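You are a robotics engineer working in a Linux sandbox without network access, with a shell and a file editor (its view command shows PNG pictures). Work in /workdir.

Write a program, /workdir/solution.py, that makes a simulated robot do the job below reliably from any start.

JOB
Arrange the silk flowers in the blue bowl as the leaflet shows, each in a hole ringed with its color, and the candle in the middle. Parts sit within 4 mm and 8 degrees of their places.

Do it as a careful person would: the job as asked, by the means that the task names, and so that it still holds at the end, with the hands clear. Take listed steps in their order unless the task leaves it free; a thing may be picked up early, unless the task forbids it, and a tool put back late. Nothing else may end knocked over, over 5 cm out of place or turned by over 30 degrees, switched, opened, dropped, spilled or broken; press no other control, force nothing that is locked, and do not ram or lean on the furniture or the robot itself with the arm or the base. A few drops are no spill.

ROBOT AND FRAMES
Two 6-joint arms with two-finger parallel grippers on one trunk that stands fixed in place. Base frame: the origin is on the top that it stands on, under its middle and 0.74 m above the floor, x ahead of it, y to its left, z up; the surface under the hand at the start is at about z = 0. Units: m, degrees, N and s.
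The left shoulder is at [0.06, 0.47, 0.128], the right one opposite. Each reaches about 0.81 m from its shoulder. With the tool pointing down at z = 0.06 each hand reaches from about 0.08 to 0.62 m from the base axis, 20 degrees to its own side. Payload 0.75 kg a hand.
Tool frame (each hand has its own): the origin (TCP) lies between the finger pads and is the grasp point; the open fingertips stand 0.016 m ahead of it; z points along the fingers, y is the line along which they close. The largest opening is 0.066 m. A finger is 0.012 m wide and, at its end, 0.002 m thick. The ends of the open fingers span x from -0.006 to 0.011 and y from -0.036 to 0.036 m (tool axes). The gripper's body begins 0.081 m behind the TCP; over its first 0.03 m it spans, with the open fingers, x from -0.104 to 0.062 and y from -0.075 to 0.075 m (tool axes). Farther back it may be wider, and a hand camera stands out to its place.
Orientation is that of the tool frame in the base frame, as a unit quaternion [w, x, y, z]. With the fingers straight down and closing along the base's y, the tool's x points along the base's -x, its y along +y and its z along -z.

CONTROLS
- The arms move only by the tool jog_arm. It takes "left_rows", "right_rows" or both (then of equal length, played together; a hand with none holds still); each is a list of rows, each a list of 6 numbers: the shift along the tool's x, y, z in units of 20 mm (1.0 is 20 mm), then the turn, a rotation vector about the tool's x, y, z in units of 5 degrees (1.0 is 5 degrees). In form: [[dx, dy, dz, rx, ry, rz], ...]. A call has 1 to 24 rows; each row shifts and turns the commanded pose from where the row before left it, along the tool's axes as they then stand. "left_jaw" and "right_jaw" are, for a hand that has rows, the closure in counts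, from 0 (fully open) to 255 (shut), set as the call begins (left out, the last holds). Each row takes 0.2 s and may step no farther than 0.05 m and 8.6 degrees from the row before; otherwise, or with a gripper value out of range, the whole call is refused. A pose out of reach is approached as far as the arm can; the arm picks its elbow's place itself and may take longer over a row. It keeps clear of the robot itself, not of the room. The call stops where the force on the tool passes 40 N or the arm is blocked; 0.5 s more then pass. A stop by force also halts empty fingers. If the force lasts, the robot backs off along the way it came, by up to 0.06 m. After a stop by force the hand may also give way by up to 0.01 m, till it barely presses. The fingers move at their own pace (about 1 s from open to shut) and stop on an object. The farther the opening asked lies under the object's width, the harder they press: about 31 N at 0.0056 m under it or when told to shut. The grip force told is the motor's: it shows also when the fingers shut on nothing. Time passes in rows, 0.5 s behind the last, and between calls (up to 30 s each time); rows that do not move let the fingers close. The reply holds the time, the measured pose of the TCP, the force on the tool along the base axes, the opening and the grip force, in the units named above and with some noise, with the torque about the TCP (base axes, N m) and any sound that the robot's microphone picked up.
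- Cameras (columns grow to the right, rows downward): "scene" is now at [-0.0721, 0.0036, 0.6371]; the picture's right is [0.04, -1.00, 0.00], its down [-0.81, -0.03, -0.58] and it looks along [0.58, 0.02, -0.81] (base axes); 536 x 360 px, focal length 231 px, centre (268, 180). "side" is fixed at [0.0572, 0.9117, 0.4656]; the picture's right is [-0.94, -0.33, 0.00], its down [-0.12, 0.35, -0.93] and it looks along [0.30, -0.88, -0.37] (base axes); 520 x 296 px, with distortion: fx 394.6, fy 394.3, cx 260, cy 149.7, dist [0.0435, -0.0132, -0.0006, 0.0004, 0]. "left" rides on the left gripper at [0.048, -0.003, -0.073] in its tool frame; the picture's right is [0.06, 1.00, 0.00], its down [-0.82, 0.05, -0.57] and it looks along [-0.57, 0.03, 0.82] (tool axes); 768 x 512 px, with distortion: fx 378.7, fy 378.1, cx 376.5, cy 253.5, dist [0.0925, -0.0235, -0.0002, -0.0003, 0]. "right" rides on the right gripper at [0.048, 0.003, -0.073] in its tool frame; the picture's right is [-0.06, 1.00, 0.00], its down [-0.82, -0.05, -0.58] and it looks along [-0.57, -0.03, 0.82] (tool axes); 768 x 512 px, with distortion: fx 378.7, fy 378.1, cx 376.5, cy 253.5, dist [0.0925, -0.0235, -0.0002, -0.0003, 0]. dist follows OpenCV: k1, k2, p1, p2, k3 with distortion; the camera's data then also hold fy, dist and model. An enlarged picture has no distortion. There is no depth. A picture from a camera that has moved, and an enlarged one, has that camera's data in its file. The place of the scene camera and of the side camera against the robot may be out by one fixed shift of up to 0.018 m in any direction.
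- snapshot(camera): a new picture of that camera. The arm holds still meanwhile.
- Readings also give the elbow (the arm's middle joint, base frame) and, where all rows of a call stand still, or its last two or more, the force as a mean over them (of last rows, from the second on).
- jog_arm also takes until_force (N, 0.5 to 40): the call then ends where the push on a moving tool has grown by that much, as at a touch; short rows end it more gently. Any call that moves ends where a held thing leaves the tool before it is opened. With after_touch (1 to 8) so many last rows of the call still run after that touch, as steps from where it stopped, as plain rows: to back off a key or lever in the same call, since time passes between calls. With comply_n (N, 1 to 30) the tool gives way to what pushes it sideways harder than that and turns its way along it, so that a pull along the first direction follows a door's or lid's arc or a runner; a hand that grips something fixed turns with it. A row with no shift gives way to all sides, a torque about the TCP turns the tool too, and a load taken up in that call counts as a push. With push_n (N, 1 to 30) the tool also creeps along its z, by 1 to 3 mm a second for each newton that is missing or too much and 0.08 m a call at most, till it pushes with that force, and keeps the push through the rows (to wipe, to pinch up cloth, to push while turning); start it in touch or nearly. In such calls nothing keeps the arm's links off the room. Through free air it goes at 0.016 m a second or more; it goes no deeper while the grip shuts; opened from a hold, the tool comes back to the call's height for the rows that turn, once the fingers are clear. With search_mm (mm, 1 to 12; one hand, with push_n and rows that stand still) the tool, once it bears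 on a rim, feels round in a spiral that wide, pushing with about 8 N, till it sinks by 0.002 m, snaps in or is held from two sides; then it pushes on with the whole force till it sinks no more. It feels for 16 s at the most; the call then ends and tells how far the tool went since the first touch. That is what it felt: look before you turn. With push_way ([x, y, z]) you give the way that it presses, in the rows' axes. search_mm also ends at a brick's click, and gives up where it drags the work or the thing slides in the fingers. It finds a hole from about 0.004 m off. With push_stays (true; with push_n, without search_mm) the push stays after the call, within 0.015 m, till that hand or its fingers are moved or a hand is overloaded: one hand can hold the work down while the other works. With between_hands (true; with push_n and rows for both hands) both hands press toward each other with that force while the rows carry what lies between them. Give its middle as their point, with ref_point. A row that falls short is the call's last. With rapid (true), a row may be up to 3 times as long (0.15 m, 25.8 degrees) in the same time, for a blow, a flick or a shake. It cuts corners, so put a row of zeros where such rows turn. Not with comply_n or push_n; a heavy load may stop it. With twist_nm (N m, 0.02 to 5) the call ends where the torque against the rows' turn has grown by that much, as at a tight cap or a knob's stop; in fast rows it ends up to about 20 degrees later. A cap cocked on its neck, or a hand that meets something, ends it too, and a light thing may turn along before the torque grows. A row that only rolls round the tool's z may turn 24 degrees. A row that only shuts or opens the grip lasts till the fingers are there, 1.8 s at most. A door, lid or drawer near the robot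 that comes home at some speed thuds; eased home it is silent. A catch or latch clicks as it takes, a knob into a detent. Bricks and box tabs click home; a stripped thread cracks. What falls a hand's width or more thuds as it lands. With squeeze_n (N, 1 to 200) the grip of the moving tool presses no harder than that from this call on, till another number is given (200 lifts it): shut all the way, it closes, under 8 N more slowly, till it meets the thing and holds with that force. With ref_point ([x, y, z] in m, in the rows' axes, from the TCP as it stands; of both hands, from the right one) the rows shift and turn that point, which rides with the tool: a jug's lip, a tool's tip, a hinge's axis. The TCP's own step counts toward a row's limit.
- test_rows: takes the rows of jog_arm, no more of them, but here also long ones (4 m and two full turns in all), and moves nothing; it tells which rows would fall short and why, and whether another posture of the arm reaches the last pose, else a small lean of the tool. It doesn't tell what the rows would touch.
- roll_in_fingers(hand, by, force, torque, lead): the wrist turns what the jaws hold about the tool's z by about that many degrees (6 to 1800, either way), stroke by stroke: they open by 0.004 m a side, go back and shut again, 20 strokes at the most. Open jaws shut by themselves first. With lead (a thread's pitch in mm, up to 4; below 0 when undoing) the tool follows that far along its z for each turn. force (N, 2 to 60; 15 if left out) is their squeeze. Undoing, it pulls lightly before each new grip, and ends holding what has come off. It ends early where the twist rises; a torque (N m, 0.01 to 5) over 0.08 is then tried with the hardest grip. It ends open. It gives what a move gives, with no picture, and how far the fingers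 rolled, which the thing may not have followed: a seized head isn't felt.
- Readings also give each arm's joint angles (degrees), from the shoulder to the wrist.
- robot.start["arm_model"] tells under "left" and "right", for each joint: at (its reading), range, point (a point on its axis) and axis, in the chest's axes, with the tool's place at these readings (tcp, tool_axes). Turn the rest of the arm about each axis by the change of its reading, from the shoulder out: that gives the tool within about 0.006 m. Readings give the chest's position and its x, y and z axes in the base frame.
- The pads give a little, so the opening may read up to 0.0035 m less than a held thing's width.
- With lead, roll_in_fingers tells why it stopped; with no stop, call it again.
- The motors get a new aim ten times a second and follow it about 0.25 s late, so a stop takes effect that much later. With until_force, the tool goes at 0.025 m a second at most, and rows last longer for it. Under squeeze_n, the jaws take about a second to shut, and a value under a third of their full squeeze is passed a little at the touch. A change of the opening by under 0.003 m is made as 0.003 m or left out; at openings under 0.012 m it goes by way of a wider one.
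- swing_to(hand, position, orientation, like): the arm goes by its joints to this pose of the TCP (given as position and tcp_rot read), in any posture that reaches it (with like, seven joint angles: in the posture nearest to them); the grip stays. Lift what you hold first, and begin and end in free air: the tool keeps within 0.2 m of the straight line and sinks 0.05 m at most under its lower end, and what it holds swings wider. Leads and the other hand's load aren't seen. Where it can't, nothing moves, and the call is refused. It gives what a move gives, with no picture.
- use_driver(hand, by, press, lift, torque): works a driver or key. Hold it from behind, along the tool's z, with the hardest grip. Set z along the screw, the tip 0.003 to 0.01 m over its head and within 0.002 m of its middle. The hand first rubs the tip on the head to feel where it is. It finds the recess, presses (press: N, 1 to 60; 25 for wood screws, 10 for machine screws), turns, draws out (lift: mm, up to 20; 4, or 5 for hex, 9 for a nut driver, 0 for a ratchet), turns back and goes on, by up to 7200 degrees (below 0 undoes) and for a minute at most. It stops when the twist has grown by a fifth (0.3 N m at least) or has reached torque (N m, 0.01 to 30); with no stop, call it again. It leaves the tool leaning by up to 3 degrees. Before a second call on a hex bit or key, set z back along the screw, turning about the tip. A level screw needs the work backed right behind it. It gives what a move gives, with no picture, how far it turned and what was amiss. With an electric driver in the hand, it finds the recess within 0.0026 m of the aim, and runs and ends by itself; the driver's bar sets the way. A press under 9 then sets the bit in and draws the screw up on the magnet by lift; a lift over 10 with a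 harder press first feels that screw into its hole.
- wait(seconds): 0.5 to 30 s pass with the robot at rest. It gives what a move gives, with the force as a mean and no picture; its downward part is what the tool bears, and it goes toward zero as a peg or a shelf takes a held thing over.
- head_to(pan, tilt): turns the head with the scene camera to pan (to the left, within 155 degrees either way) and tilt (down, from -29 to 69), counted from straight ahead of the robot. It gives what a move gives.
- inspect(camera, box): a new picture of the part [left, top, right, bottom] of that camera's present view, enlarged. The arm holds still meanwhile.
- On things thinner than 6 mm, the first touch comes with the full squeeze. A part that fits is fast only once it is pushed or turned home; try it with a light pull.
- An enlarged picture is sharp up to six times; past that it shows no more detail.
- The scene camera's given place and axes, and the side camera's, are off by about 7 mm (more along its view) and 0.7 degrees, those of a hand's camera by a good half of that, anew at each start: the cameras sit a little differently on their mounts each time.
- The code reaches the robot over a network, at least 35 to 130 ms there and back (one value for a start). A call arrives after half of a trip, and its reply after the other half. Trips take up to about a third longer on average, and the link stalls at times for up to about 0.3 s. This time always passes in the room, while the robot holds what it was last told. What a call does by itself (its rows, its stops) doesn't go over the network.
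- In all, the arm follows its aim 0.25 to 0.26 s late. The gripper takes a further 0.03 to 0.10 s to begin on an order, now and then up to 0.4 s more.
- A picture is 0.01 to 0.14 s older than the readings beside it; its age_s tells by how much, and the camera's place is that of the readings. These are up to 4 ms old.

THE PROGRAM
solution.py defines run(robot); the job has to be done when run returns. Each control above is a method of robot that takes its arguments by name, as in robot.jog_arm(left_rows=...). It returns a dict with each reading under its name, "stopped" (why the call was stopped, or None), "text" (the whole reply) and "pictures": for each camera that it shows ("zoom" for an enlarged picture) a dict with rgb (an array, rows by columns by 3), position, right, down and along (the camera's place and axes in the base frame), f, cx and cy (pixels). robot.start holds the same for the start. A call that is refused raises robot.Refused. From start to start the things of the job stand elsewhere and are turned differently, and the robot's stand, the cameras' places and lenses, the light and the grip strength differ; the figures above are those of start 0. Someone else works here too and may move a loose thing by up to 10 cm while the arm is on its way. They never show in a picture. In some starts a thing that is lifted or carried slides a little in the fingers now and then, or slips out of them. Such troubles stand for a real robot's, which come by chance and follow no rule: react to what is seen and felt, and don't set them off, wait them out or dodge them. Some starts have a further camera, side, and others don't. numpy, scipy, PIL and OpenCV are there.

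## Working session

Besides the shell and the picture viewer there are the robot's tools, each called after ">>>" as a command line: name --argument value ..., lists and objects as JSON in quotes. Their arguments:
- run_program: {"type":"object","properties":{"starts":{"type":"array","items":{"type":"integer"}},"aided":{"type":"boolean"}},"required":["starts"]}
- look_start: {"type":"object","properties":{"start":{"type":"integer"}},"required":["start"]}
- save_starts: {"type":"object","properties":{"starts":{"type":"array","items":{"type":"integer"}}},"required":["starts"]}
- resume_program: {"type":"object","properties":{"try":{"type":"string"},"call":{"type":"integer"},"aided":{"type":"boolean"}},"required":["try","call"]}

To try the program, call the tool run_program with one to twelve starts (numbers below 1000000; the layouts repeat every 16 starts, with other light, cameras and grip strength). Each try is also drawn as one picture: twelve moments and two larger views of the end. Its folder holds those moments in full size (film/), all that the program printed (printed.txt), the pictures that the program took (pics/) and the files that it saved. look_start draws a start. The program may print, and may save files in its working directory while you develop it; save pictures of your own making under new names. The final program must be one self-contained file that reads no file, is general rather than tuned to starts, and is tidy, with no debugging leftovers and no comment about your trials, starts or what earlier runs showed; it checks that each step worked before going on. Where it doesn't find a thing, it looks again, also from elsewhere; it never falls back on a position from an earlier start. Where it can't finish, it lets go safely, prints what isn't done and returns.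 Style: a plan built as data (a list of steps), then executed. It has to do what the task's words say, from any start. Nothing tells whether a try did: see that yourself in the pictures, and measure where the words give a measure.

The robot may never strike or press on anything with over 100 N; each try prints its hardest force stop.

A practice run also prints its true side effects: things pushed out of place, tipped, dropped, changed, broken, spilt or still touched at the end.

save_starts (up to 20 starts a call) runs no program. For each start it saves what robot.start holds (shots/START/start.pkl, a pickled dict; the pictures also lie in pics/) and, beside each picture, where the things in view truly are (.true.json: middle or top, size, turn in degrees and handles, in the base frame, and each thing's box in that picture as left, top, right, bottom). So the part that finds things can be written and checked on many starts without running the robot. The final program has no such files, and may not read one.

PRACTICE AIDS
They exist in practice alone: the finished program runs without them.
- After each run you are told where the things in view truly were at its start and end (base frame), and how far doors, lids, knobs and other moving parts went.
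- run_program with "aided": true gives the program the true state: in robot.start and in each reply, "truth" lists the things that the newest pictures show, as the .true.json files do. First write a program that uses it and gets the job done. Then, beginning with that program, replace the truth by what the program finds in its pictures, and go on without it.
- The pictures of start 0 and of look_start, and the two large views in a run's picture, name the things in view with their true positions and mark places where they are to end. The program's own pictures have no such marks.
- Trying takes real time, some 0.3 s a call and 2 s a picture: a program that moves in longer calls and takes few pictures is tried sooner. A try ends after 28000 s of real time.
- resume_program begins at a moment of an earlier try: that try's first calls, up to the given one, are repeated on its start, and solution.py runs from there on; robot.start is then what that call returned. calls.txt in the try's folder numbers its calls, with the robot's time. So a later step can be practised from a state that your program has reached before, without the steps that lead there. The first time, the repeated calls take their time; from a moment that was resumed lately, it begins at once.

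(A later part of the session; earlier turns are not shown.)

```bash
cd /workdir/dev; cat s4_cell.py; cat s5_plan.py
```

```text
# ---------------------------------------------------------------- moving about and looking

HEAD_AIMS = ((0, 58), (14, 54), (-14, 54))    # pan and tilt: the usual aim of the head, then two others
ABOVE_FINGERS = np.radians(17)                # a hand camera looks at things this far above its picture's middle
LOOSE_SPREAD = np.array([0.02, 0.02, 0.02, 0.2, 0.2, 0.5])    # how well a frog is known that may be tilted
TILTS = [np.eye(3)] + [rot_z(turn) @ rot_y(tilt) @ rot_z(-turn) for tilt, turn in zip(*grid((0.17, 0.35), np.arange(8) * np.pi / 4))]


class Cell:
    """The robot at its table. One arm works at a time while the other is parked."""

    def __init__(self, robot):
        self.robot, self.table = robot, Table()
        self.arms = [Arm(robot, "left"), Arm(robot, "right")]
        self.cameras = {arm: Camera(robot, arm.name, arm) for arm in self.arms}
        self.head = Camera(robot, "scene")
        self.overview = None
        self.stands = []

    def other(self, arm):
        return self.arms[arm is self.arms[0]]

    def nearest_arm(self):
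        return min(self.arms, key=lambda arm: norm(arm.shoulder - self.table.frog[:3, 3]))

    def surroundings(self, arm):
        return ROBOT_SOLIDS + KEEP_OUT + self.other(arm).solids(PARKED, FULL_OPENING)

    def obstacles(self, arm):
        return self.table.solids() + self.surroundings(arm)

    def robot_blockers(self, camera):
        return ROBOT_SOLIDS + [solid for arm in self.arms for solid in (
            finger_solids(arm.tool, arm.opening) if arm is camera.arm else arm.solids(arm.q, arm.opening))]

    def follow_path(self, arm, goal):
        if arm.astray:
            arm.take_bearings()
        for margin in (0.035, 0.02, 0.01):
            path = find_path(arm, arm.q, goal, arm.hand(), self.obstacles(arm), margin)
            if path:
                log('   path', arm.name, margin, len(path))  #DEV
                return arm.move(path, FAST if margin > 0.03 else BRISK, rests=1)
        raise Setback(f"the {arm.name} arm has no free way")

    def park(self, *arms):
        for arm in arms:
            if effort(arm.q, PARKED) > 0.15:
                self.follow_path(arm, PARKED)
                arm.lag = np.zeros(6)

    def travel(self, arm, goal):
        self.park(self.other(arm))
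        self.follow_path(arm, goal)

    def viewpoints(self, arm, aims, points, distances, rises, count=4000):
        """Postures in which the arm's camera faces one of the aims; the camera's places; which points it sees."""
        camera = self.cameras[arm]
        back = direction(RNG.uniform(0, 2 * np.pi, count), np.radians(RNG.uniform(*rises, count)))
        eyes = RNG.choice(aims, count) + back * RNG.uniform(*distances, (count, 1))
        frames = frame_along(eyes, -back, (1, 0, 0)) @ pose(rot_z(RNG.uniform(0, 2 * np.pi, count)) @ rot_x(-ABOVE_FINGERS))
        q = arm.backward(frames @ inverse(camera.mount))
        keep = np.flatnonzero(joint_room(q) > 4)[:300]
        keep = keep[arm.clearance(q[keep], arm.hand(), self.obstacles(arm)) > 0.045]
        q, eyes, local = q[keep], eyes[keep, None], apply(inverse(frames[keep]), points)
        seen = np.all(np.abs(local[..., :2]) < local[..., 2:] * camera.half_field, -1)
        seen &= ranges(np.zeros(3), unit(local), finger_solids(inverse(camera.mount), arm.opening)) == FAR
        seen &= ranges(eyes, unit(points - eyes), self.table.built_solids() + ROBOT_SOLIDS) > norm(local) - 0.012
        return q, eyes, seen

    def hand_view(self, arm, q=None):
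        if q is not None:
            self.travel(arm, q)
        camera = self.cameras[arm]
        return camera.snapshot(self.robot_blockers(camera) + self.table.built_solids())

    def head_view(self, points, blockers=None):
        self.overview.frame = self.head.locate(self.overview.given)
        blockers = self.table.built_solids() if blockers is None else blockers
        return self.head.enlarge(self.overview, np.asarray(points), self.robot_blockers(self.head) + blockers)

    def two_views(self, arm, points, distances, rises):
        """Two views of the points from well apart, by the arm's camera."""
        middle = np.mean(points, 0)
        for further in (0.0, 0.1, 0.2):
            q, eyes, seen = self.viewpoints(arm, [middle], points, np.add(distances, (0, further)), rises)
            if len(q) > 15:
                break
        if len(q) < 2:
            raise Setback(f"the {arm.name} arm has no place to look from")
        apart = angle_between(eyes - middle, eyes[:, 0] - middle)
        worth = 4 * seen.mean(-1) - 4 * norm(eyes[:, 0] - middle)
        worth = worth[:, None] + worth + 2 * ramp(apart, 0, 45) - 0.3 * (effort(q, arm.q)[:, None] + effort(q[:, None], q))
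        return [self.hand_view(arm, q[n]) for n in np.unravel_index(worth.argmax(), worth.shape)]

    # ------------------------------------------------------------ the bowl, the leaflet, the holders and the frog

    def look_over(self):
        """Finds the bowl and the frog, then the leaflet and the holders."""
        self.park(*self.arms)
        table = self.table
        for pan, tilt in HEAD_AIMS:
            self.robot.head_to(pan=pan, tilt=tilt)
            self.overview = self.head.snapshot(self.robot_blockers(self.head))
            if self.find_bowl_and_frog():
                break
        else:
            raise Setback("the bowl and the frog are not both to be seen")
        taken = ROBOT_SOLIDS + table.bowl_solids() + frog_solids(table.frog)
        leaflet, fit = LEAFLET_OUTLINE.search(self.overview, np.arange(-40, 41, 4), taken)
        table.leaflet = leaflet if fit > 0.5 else table.leaflet
        table.holders = find_holders(self.overview, taken + table.leaflet_solids())
        log('  leaflet', leaflet[:2, 3], fit, 'holders', [h.middle[:2] for h in table.holders])  #DEV

    def find_empty_bowl(self):
        bowl, fit = BOWL_OUTLINE.search(self.overview, [0], ROBOT_SOLIDS)
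        log('  bowl', bowl[:2, 3], fit)  #DEV
        if fit > 0.5:
            self.table.bowl = bowl[:2, 3]
        return fit > 0.5

    def find_bowl_and_frog(self):
        table = self.table
        empty = not table.filled and self.find_empty_bowl()
        if self.stands and table.frog is not None and self.track_frog():
            return True
        frog = self.find_frog(FROG_OUTLINE, FROG_HEIGHT, [upright(table.bowl, 0, 0.1, 0.05)]) if empty else None
        if frog is None and self.stands:
            frog = self.find_frog(COLLAR_OUTLINE, SEATED_HEIGHT, [])
            if frog is not None and replace(table, frog=frog, bowl=frog[:2, 3]).frog_seated:
                table.bowl = frog[:2, 3]
        if frog is not None:
            table.frog = frog
        return frog is not None

    def frog_view(self, guess, reach):
        return self.head_view(corners(guess[:3, 3], (0.05 + reach, 0.05 + reach, 0.01)))

    def find_frog(self, outline, height, taken):
        """The frog's frame, if its rings show near that height over one of the places where the outline fits best."""
        table = self.table
        turned = np.eye(3) if table.frog is None else levelled(table.frog, 0)[:3, :3]
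        may_be_tilted = self.stands and not table.filled
        tilts, spread = (TILTS, LOOSE_SPREAD) if may_be_tilted else (TILTS[:1], FLAT_SPREAD)
        for _ in range(3):
            place = outline.search(self.overview, [0], ROBOT_SOLIDS + taken)[0][:3, 3] + UP * height
            view = self.frog_view(pose(position=place), 0.03)
            for tilt in tilts:
                frog = pose(tilt @ turned, place)
                for reach, turn in ((0.03, 60), (0.004, 4)):
                    frog, agreeing = fit_frog([sight_rings(view, frog, reach, turn)], frog, spread)
                log('  frog', place, frog[:3, 3], frog[:3, 2], agreeing)  #DEV
                if agreeing >= max(3, 7 - len(table.filled)):
                    return frog
            taken = taken + [upright(place, 0, 0.1, 0.01)]
        return None

    def track_frog(self):
        """Follows a small shift of the frog, and of the bowl if it sits in it. Tells whether it is still about there."""
        table = self.table
        view = self.frog_view(table.frog, 0.03)
        frog, agreeing = fit_frog([sight_rings(view, table.frog, 0.01, 6)], table.frog)
        log('  track', agreeing, (frog - table.frog)[:3, 3] * 1000, (frog - table.frog)[1, 0].round(3))  #DEV
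        if agreeing < (3 if table.filled else 5):
            shown = [head_shows(view, stick) for stick in table.placed()]
            return shown.count(True) >= max(3, 3 * shown.count(False))
        if norm(apply(frog, RING_PLACES) - apply(table.frog, RING_PLACES)).max() > 0.0008:
            table.bowl = frog[:2, 3] if table.frog_seated else table.bowl
            table.frog = frog
        return True

    def calibrate_on_frog(self, looks):
        """Looks at the frog from postures that differ much, and calibrates arms and cameras on all such looks."""
        self.park(*self.arms)
        table = self.table
        stand = Stand(SEATED_HEIGHT if table.frog_seated else FROG_HEIGHT, table.frog, [])

        def add(sighting):
            if len(sighting.rings) >= 4:
                stand.sightings.append(sighting)
                calibrate([*self.cameras.values(), self.head], self.stands + [stand])
                table.frog = stand.frog
                table.bowl = stand.frog[:2, 3] if stand.height == SEATED_HEIGHT else table.bowl

        add(sight_rings(self.frog_view(table.frog, 0.02), table.frog, 0.02, 10))
        for arm in self.arms:
            q, eyes, seen = self.viewpoints(arm, [table.frog[:3, 3]], apply(table.frog, RING_PLACES * 1.2), (0.17, 0.42), (40, 88), 8000)
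            q, chosen = q[seen.mean(-1) >= 0.85 * seen.mean(-1).max(initial=0.5)], [arm.q]
            while len(chosen) <= min(looks, len(q)):
                chosen.append(q[np.min([norm(q - c) for c in chosen[1:]] or [-effort(q, arm.q)], 0).argmax()])
            chosen = chosen[1:]
            while chosen:
                nearest = chosen.pop(int(np.argmin(effort(np.array(chosen), arm.q))))
                add(sight_rings(self.hand_view(arm, nearest), table.frog, 0.04, 10))
        self.park(*self.arms)
        log('  calibrated', [(s.view.camera.name[0], len(s.rings), round(s.miss(stand.frog) * 1000, 2)) for s in stand.sightings], table.frog[:3, 3], np.degrees([a.offset for a in self.arms]).round(1).tolist())  #DEV
        if len(stand.sightings) <= looks or not self.track_frog() or norm((table.frog - stand.frog)[:3, 3]) > 0.002:
            raise Setback("the frog did not stay in sight at one place")
        self.stands.append(stand)

    # ------------------------------------------------------------ the flowers and the candle

    def survey(self, looks, rises=(60, 90)):
        """Finds all loose parts anew, with the head's camera and so many looks of each hand."""
        self.park(*self.arms)
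        table = self.table
        xs, ys = (np.linspace(low, high, count) for low, high, count in zip(TABLE_LOW, TABLE_HIGH, (3, 4)))
        views = [self.head_view(np.stack(grid(xs[i:i + 2], ys[j:j + 2], (0, 0.06)), -1)) for i in range(2) for j in range(3)]
        points = np.stack(grid(np.arange(0.05, 0.72, 0.045), np.arange(-0.6, 0.64, 0.045), [0.02]), -1)
        points = points[gaps(points, table.fixed_solids() + ROBOT_SOLIDS) > 0.01]
        times = np.zeros(len(points))
        for arm in self.arms:
            own = (points[:, 1] - 0.02) * arm.sign < 0
            for _ in range(looks):
                q, eyes, seen = self.viewpoints(arm, points[own], points, (0.32, 0.45), rises)
                worth = np.sum(seen * 0.25 ** times * (0.3 + own) * np.minimum(0.42 / norm(points - eyes), 1) ** 3, -1)
                best = np.argmax(worth / (1 + 0.1 * effort(q, arm.q)))
                views.append(self.hand_view(arm, q[best]))
                times += seen[best] * (norm(points - eyes[best]) < 0.6)
        table.holders = [refine_holder(views, holder) for holder in table.holders]
        table.loose = [stick for kind in KINDS for stick in find_sticks(views, kind, table, len(table.empty(kind)))]
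        log_sticks(self, 'survey', table.loose)  #DEV

    def review_holes(self):
        """Brings the list of filled holes up to date."""
        table = self.table
        heads = np.array([seated(hole, table.frog).head for hole in HOLES])
        views = [self.head_view(corners(heads.mean(0), 0.09))] + self.two_views(self.nearest_arm(), heads, (0.26, 0.36), (25, 55))
        for hole in HOLES:
            verdicts = [head_shows(view, seated(hole, table.frog)) for view in views]
            log('  review', hole.kind.name, hole.bearing, verdicts, hole in table.filled)  #DEV
            if hole not in table.filled and verdicts.count(True) >= 2 and False not in verdicts:
                table.filled.append(hole)
            elif hole in table.filled and verdicts.count(False) > verdicts.count(True) + 1:
                table.filled.remove(hole)

    def look_closely(self, arm, stick):
        """The part as the arm's camera finds it from near by, where it was last seen or beside that."""
        kind, table = stick.kind, self.table
        views = self.two_views(arm, stick.at(np.linspace(0, kind.length, 8)) + 0.012 * UP, (0.18, 0.26), (40, 90))
        found = find_sticks(views, kind, table, 3, stick.head[:2] - 0.13, stick.head[:2] + 0.13, stick)
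        log_sticks(self, 'close', found)  #DEV
        table.loose.remove(stick)
        if not found:
            raise Setback(f"the {kind.name} is not where it was seen")
        stick = grounded(min(found, key=lambda s: norm(s.head - stick.head)))
        table.loose = [s for s in table.loose if s.kind is not kind or norm(s.head - stick.head) > 0.025] + [stick]
        return stick

    def missing(self, stick, *looks):
        """Whether some of these looks show that the part is not at its place, and none that it is."""
        verdicts = []
        for look in looks:
            verdicts += [head_shows(view, stick) for view in look()]
            if any(verdicts):
                return False
        return False in verdicts

    def quick_looks(self, arm, stick):
        """Looks at the part for which nothing has to move."""
        return lambda: [self.hand_view(arm)], lambda: [self.head_view(corners(stick.head, 0.05))]

    def showing_postures(self, arm, held, then):
        """Two postures in which the head's camera sees the held part's stem against the bare table, from two sides."""
        count, eye, frog = 6000, self.overview.eye, self.table.frog[:3, 3]
        tips = frog + direction(RNG.uniform(0, 2 * np.pi, count)) * RNG.uniform(0.06, 0.26, (count, 1))
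        tips[:, 2] = RNG.uniform(0.09, 0.2, count)
        axes = direction(RNG.uniform(0, 2 * np.pi, count), np.radians(RNG.uniform(40, 90, count)))
        tools = frame_along(tips, axes, (1, 0, 0)) @ pose(rot_z(RNG.uniform(0, 2 * np.pi, count))) @ inverse(held.frame())
< truncated lines 272-274 >
... self.table.solids()).min(0) < 0.02, -1) + np.any(behind[0, ..., :2] > TABLE_HIGH, (1, 2))
        q = arm.backward(tools)
        keep = np.flatnonzero(joint_room(q) > 4)
        keep = keep[np.argsort(clutter[keep])[:400]]
        middles, radii = arm.balls(q[keep], hand_balls(arm.opening))
        in_the_way = (segment_distance(middles[:, None], eye, stems[keep][:, :4, None]) < radii + 0.008).any((1, 2))
        clutter[keep] += 0.5 * (segment_distance(middles, eye, frog) < radii + 0.03).any(-1)
        keep = keep[~in_the_way & (arm.clearance(q[keep], arm.hand(), self.obstacles(arm)) > 0.04)]
        if len(keep) < 2:
            raise Setback(f"the {held.kind.name} can't be shown to the camera")
        q, sight = q[keep], unit(tips[keep] - eye)
        across = (np.cross(axes[keep], sight)[:, None] @ tools[keep, :3, :3])[:, 0]
        worth = -4 * clutter[keep] - 3 * norm(tips[keep] - frog)
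        worth = (worth[:, None] + worth + 4 * norm(np.cross(across[:, None], across))
                 - 0.3 * (effort(q, arm.q)[:, None] + effort(q[:, None], q) + 2 * effort(q, then)))
        return [q[n] for n in np.unravel_index(worth.argmax(), worth.shape)]

    def measure_held(self, arm, hold, held, then):
        """The held part in the tool's frame, as the head's camera finds it. It may have swung in the fingers."""
        kind, views = held.kind, []
        for q in self.showing_postures(arm, held, then):
            self.travel(arm, q)
            view = self.head_view(corners(apply(arm.tool, [held.at(kind.length / 2)])[0], 0.35 * kind.length))
            views.append(view.seen_from(arm.tool))

        def in_fingers(_, tips, axes):
            return -np.sum(((tips + axes * hold.at - hold.point) / (0.006, 0.0015, 0.006)) ** 2, -1)

        swing, tilt, x, z = grid(np.radians(np.arange(-60, 61, 1.5)), np.radians(np.arange(-9, 10, 1.5)), *[(-0.005, 0, 0.005)] * 2)
        axes = rot_y(swing) @ (held.axis + np.outer(tilt, (0, 1, 0)))[..., None]
        axes = unit(axes[..., 0])
        tips = hold.point + np.stack([x, 0 * x, z], -1) - axes * hold.at
        best = np.argmax(stick_evidence(views, kind, tips, axes)[:, 0].sum(0) + in_fingers(kind, tips, axes))
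        found = refine_stick(views, Stick(kind, tips[best], axes[best]), in_fingers, 0.003)
        log('  in hand', 'turned', angle_between(found.axis, held.axis).round(1), 'grip', ((found.at(hold.at) - hold.point) * 1000).round(1), 'fit', found.fit, 'axis', found.axis)  #DEV
        log_sticks(self, 'held', [found.moved(arm.tool)])  #DEV
        if found.fit[0] < 0.25:
            raise Setback(f"the {kind.name} is not to be seen in the hand")
        return found


# ---------------------------------------------------------------- choosing how to take and to put a part

ROLLS = pose(rot_z(np.radians(np.arange(0, 360, 10))))
BACK_OFF = np.array([0.0, 0.025, 0.05])    # along the tool, from a part that the open fingers are round
OVER_MOUTH = 0.035                         # a part starts on its way into a hole this far over it
GOOD_ENOUGH = 5.0                          # least score of a pick and a put together, of 8 at best


@dataclass(frozen=True)
class Hold:
    """A way to hold a part."""
    kind: Kind
    at: float        # where along the part
    lean: float      # angle between the tool and the part's axis; above zero the stem points to the camera's side
    ahead: float     # how much nearer to the fingertips than usual
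    radius: float
    width: float     # opening that should be read
    cost: float

    @property
    def point(self):
        return PAD + self.ahead * UP

    def held(self):
        """The part in the tool's frame."""
        axis = rot_y(np.radians(self.lean)) @ -UP
        return Stick(self.kind, self.point - axis * self.at, axis)


def head_holds(kind):
    """Holds with which a part can be put into its hole."""
    return [Hold(kind, kind.head, lean, ahead, kind.head_radius, kind.grip_width, abs(abs(lean) - 45) / 100 + 0.2 * (lean < 0) + 80 * ahead)
            for ahead in (0.0, 0.005) for lean in (45, 60, 75, 90, 30, 20, -30, -45, -60, -75, -90)]


def other_holds(kind):
    """Holds that only serve to move a part."""
    neck = kind.head - kind.head_half
    return [Hold(kind, kind.head, -120, 0.002, kind.head_radius, kind.grip_width, 0.7)] + [
        Hold(kind, at, lean, 0.007, kind.stem_radius + 0.003, 1.85 * kind.stem_radius, 0.6 + abs(abs(lean) - 90) / 100 + 5 * (neck - at))
        for at in np.arange(neck - 0.015, 0.015, -0.018) for lean in (90, -90, 65, -65, 115, -115) if abs(lean) == 90 or at < neck - 0.03]


def tools_at(frames, held):
    """Tool poses that bring the held part into those frames, with the hand on the side of their x axis."""
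    return frames @ inverse(frame_along(held.tip, held.axis, -UP))


def shifted(tools, shifts):
    return pose(position=shifts) @ tools[..., None, :, :]


def backed(tools, distances):
    return tools[..., None, :, :] @ shift(z=-np.asarray(distances))


def rate(arm, strokes, radius, hard, soft=()):
    """How roomy each stroke is for a hand that is just open round that radius. Soft solids may be brushed."""
    q = arm.backward(strokes)
    room, scores = stroke_room(q), np.full(len(q), -np.inf)
    keep = np.flatnonzero((room > 2) & (strokes[:, 0, 2, 2] < 0.1))
    if len(keep):
        hand = hand_balls(2 * radius + 0.003)
        hard_gap, soft_gap = (arm.clearance(q[keep], hand, solids, 4).min(-1) for solids in (hard, soft))
        score = 1.5 * ramp(hard_gap, 0, 0.015) + 1.5 * ramp(soft_gap, -0.01, 0.012) + ramp(room[keep], 0, 14)
        scores[keep] = np.where((hard_gap > 0.0015) & (soft_gap > -0.008), score, -np.inf)
    return scores


def best_opening(tool, radius, solids):
    """The opening that leaves the fingers as much room inside as outside."""
    def room(opening):
        balls = hand_balls(opening)
        return min(opening / 2 - radius, np.min(gaps(apply(tool, balls[:, :3]), solids) - balls[:, 3]))

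    return min(FULL_OPENING, max(2 * radius + np.arange(0.004, 0.021, 0.002), key=room))


def way_out(stick, solids):
    """Shifts that take the part up, after a slide from under whatever is over it."""
    slides = [np.zeros(3)]
    if stick.axis[2] < 0.8:
        slides += [direction(bearing) * far + 0.002 * UP for bearing, far in zip(*grid(np.arange(16) * np.pi / 8, (0.025, 0.05, 0.09)))]
    balls = stick.balls()

    def trouble(slide):
        shifts = np.vstack([np.linspace(0, slide, 9)[1:], slide + np.outer(np.arange(1, 9) * 0.008, UP)])
        overlap = np.maximum(balls[:, 3] - gaps(balls[:, :3] + shifts[:, None], solids), 0)
        return np.sum(overlap.max(-1) * norm(np.diff(shifts, axis=0, prepend=0))) + 0.0015 * norm(slide)

    slide = min(slides, key=trouble)
    return np.array([slide, slide + 0.04 * UP, slide + 0.08 * UP])


@dataclass
class Stroke:
    """The best of several strokes: its score and the tool's pose at the part."""
    score: float
    tool: np.ndarray


def best_stroke(scores, tools):
    return Stroke(scores.max(), tools[scores.argmax()])


@dataclass
class Errand:
    """Which arm takes which part, and how. Without a hole, the part is only moved to where it can be taken better."""
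    stick: Stick
    arm: Arm
    hold: Hold
    tool: np.ndarray
    hole: Hole = None


class Planner(Cell):
    def hard_solids(self, arm):
        return self.table.built_solids() + self.surroundings(arm)

    def plan_pick(self, arm, hold, stick, out):
        tools = tools_at(stick.frame() @ ROLLS, hold.held())
        strokes = np.concatenate([backed(tools, BACK_OFF[::-1]), shifted(tools, out)], 1)
        sunk = max(0, stick.kind.head_radius + 0.001 - stick.head[2])    # it can't be: the table is that much lower there
        scores = rate(arm, shift(z=sunk) @ strokes, hold.radius, self.hard_solids(arm), self.table.loose_solids(without=stick))
        return best_stroke(scores - np.abs(tools[:, 2, 1]), tools)

    def plan_put(self, arm, held, radius, hole, table=None):
        """The tool's pose is the one with the part's lower end at the hole's mouth."""
        table = table or self.table
        mouth = table.frog @ hole.frame()
        tools, axis = tools_at(mouth @ ROLLS, held), mouth[:3, 2]
        going_in = shifted(tools, np.outer([OVER_MOUTH, 0, -hole.depth - 0.003], axis))
        strokes = np.concatenate([going_in, backed(going_in[:, -1], BACK_OFF[1:])], 1)
        return best_stroke(rate(arm, strokes, radius, table.solids() + self.surroundings(arm)), tools)

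    def plan_errand(self, sticks, whim, like=None):
        """The best next errand for those parts; they are shared out among the holes so that few need be moved first."""
        kind, table = sticks[0].kind, self.table
        outs = [way_out(stick, table.built_solids() + table.loose_solids(without=stick)) for stick in sticks]

        def plan_picks(holds):
            ways = [(arm, hold) for arm in self.arms for hold in holds]
            picks = [[self.plan_pick(arm, hold, stick, out) for arm, hold in ways] for stick, out in zip(sticks, outs)]
            scores = np.array([[pick.score - 10 * norm(out[0]) for pick in row] for row, out in zip(picks, outs)])
            scores += [0.5 * (arm is (like and like.arm)) - hold.cost for arm, hold in ways] + RNG.normal(0, whim, scores.shape)
            return ways, picks, scores

        ways, picks, taking = plan_picks(head_holds(kind))
        holes = table.empty(kind)
        putting = np.array([[self.plan_put(arm, hold.held(), hold.radius, hole).score + 0.5 * (hole is (like and like.hole))
                             for arm, hold in ways] for hole in holes])
        both = taking[:, None] + putting
        best = both.max(-1)
        log('  plan', kind.name, 'take', taking.max(-1).round(1), 'put', putting.max(-1).round(1), 'both', best.round(1).tolist())  #DEV
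        s, h = max(zip(*linear_sum_assignment(np.maximum(best, 0), maximize=True)), key=lambda pair: best[pair])
        if best[s, h] > GOOD_ENOUGH:
            w = both[s, h].argmax()
            return Errand(sticks[s], *ways[w], picks[s][w].tool, holes[h])
        ways, picks, taking = plan_picks(head_holds(kind) + other_holds(kind))
        s, w = np.unravel_index(taking.argmax(), taking.shape)
        if np.isinf(taking[s, w]):
            raise Setback(f"no hand can get at a {kind.name}")
        return Errand(sticks[s], *ways[w], picks[s][w].tool)

    def plan_lay_down(self, arm, held, radius):
        """Tool pose that lays the held part on a free place, best on one from which it can go straight into a hole."""
        kind, count = held.kind, 1500
        axes = direction(RNG.uniform(0, 2 * np.pi, count), np.radians(kind.lying_slope))
        tips = RNG.uniform((0.08, -0.42, 0), (0.5, 0.45, 0), (count, 3)) - axes * (1, 1, 0) * kind.head + UP * (kind.stem_radius + 0.002)
        points = tips[:, None] + axes[:, None] * np.linspace(0, kind.length, 8)[:, None]
        free = gaps(points, self.obstacles(arm)).min(-1) - kind.head_radius
        keep = np.flatnonzero((free > 0.015) & np.all((points[..., :2] > TABLE_LOW + 0.06) & (points[..., :2] < TABLE_HIGH - 0.06), (1, 2)))[:400]
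        frames = frame_along(tips[keep], axes[keep])

        def rate_there(arm, held, radius):
            tools = tools_at(frames, held)
            strokes = np.concatenate([shifted(tools, [0.08 * UP]), backed(tools, BACK_OFF)], 1)
            return rate(arm, strokes, radius, self.obstacles(arm))

        ways = [(max(self.plan_put(a, hold.held(), hold.radius, hole).score for hole in self.table.empty(kind)) - hold.cost, a, hold)
                for a in self.arms for hold in head_holds(kind)[:11]]
        onward = np.max([rate_there(a, hold.held(), hold.radius) + score for score, a, hold in sorted(ways, key=lambda w: -w[0])[:10]], 0)
        scores = rate_there(arm, held, radius) + np.maximum(onward, 0) + ramp(free[keep], 0, 0.05)
        if not np.isfinite(scores).any():
            raise Setback(f"there is no place to lay the {kind.name} down")
        return best_stroke(scores, tools_at(frames, held)).tool

    def plan_frog_aside(self, arm, held):
        """Tool pose that stands the held frog on a free place near by."""
        places = RNG.uniform((0.1, -0.4, FROG_HEIGHT), (0.5, 0.45, FROG_HEIGHT), (600, 3))
        free = gaps(places, self.obstacles(arm), 0.2) - FROG_RADIUS
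        tools = pose(rot_z(RNG.uniform(0, 2 * np.pi, len(places))), places) @ inverse(held)
        strokes = np.concatenate([shifted(tools, [0.08 * UP]), backed(tools, BACK_OFF)], 1)
        scores = rate(arm, strokes, CUP_RADIUS, self.obstacles(arm)) + 8 * ramp(free, 0, 0.03) - 4 * norm(places - arm.tool[:3, 3])
        if not np.isfinite(scores).any():
            raise Setback("there is no place to stand the frog on")
        return best_stroke(scores, tools).tool

    def access(self, turn):
        """How well the arms would get at all holes of the frog if it sat in the bowl with that turn."""
        scores = []
        for hole in RINGED_HOLES:
            earlier = [other for other in RINGED_HOLES if KINDS.index(other.kind) < KINDS.index(hole.kind)]
            table = replace(self.table, frog=pose(rot_z(turn), np.r_[self.table.bowl, SEATED_HEIGHT]), loose=[], filled=earlier)
            scores.append([max(0, *(self.plan_put(arm, hold.held(), hold.radius, hole, table).score for hold in head_holds(hole.kind)[:3]))
                           for arm in self.arms])
        return 2 * np.max(scores, 1).min() + np.mean(scores)

    def plan_frog(self):
        """The arm that carries the frog, its tool's pose in the frog's frame and the frog's turn in the bowl."""
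        turns = np.radians(np.arange(0, 360, 15))
        access = np.tile([self.access(turn) for turn in turns[:8]], 3)
        leans = np.radians([0, 15, -15, 30, -30])
        grasps = (shift(z=0.017) @ ROLLS[:, None] @ pose(rot_y(np.pi + leans)) @ pose(position=-PAD)).reshape(-1, 4, 4)
        seats = pose(rot_z(turns), np.r_[self.table.bowl, SEATED_HEIGHT])
        without_frog, options = replace(self.table, frog=None), []
        for arm in self.arms:
            def rate_at(frog):
                strokes = np.concatenate([shifted(frog @ grasps, [0.09 * UP]), backed(frog @ grasps, BACK_OFF)], 1)
                return rate(arm, strokes, CUP_RADIUS + 0.004, without_frog.fixed_solids() + self.surroundings(arm), without_frog.loose_solids())

            scores = rate_at(self.table.frog) + [rate_at(seat) for seat in seats] + access[:, None] - 2 * np.tile(np.abs(leans), len(ROLLS))
            t, g = np.unravel_index(scores.argmax(), scores.shape)
            options.append((scores[t, g], arm, grasps[g], turns[t]))
        score, *choice = max(options, key=lambda option: option[0])
        log('  frog plan', access[:8].round(1), score, choice[0].name, choice[1][:3, 2], np.degrees(choice[2]))  #DEV
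        if np.isinf(score):
            raise Setback("no arm can carry the frog to the bowl")
        return choice
```

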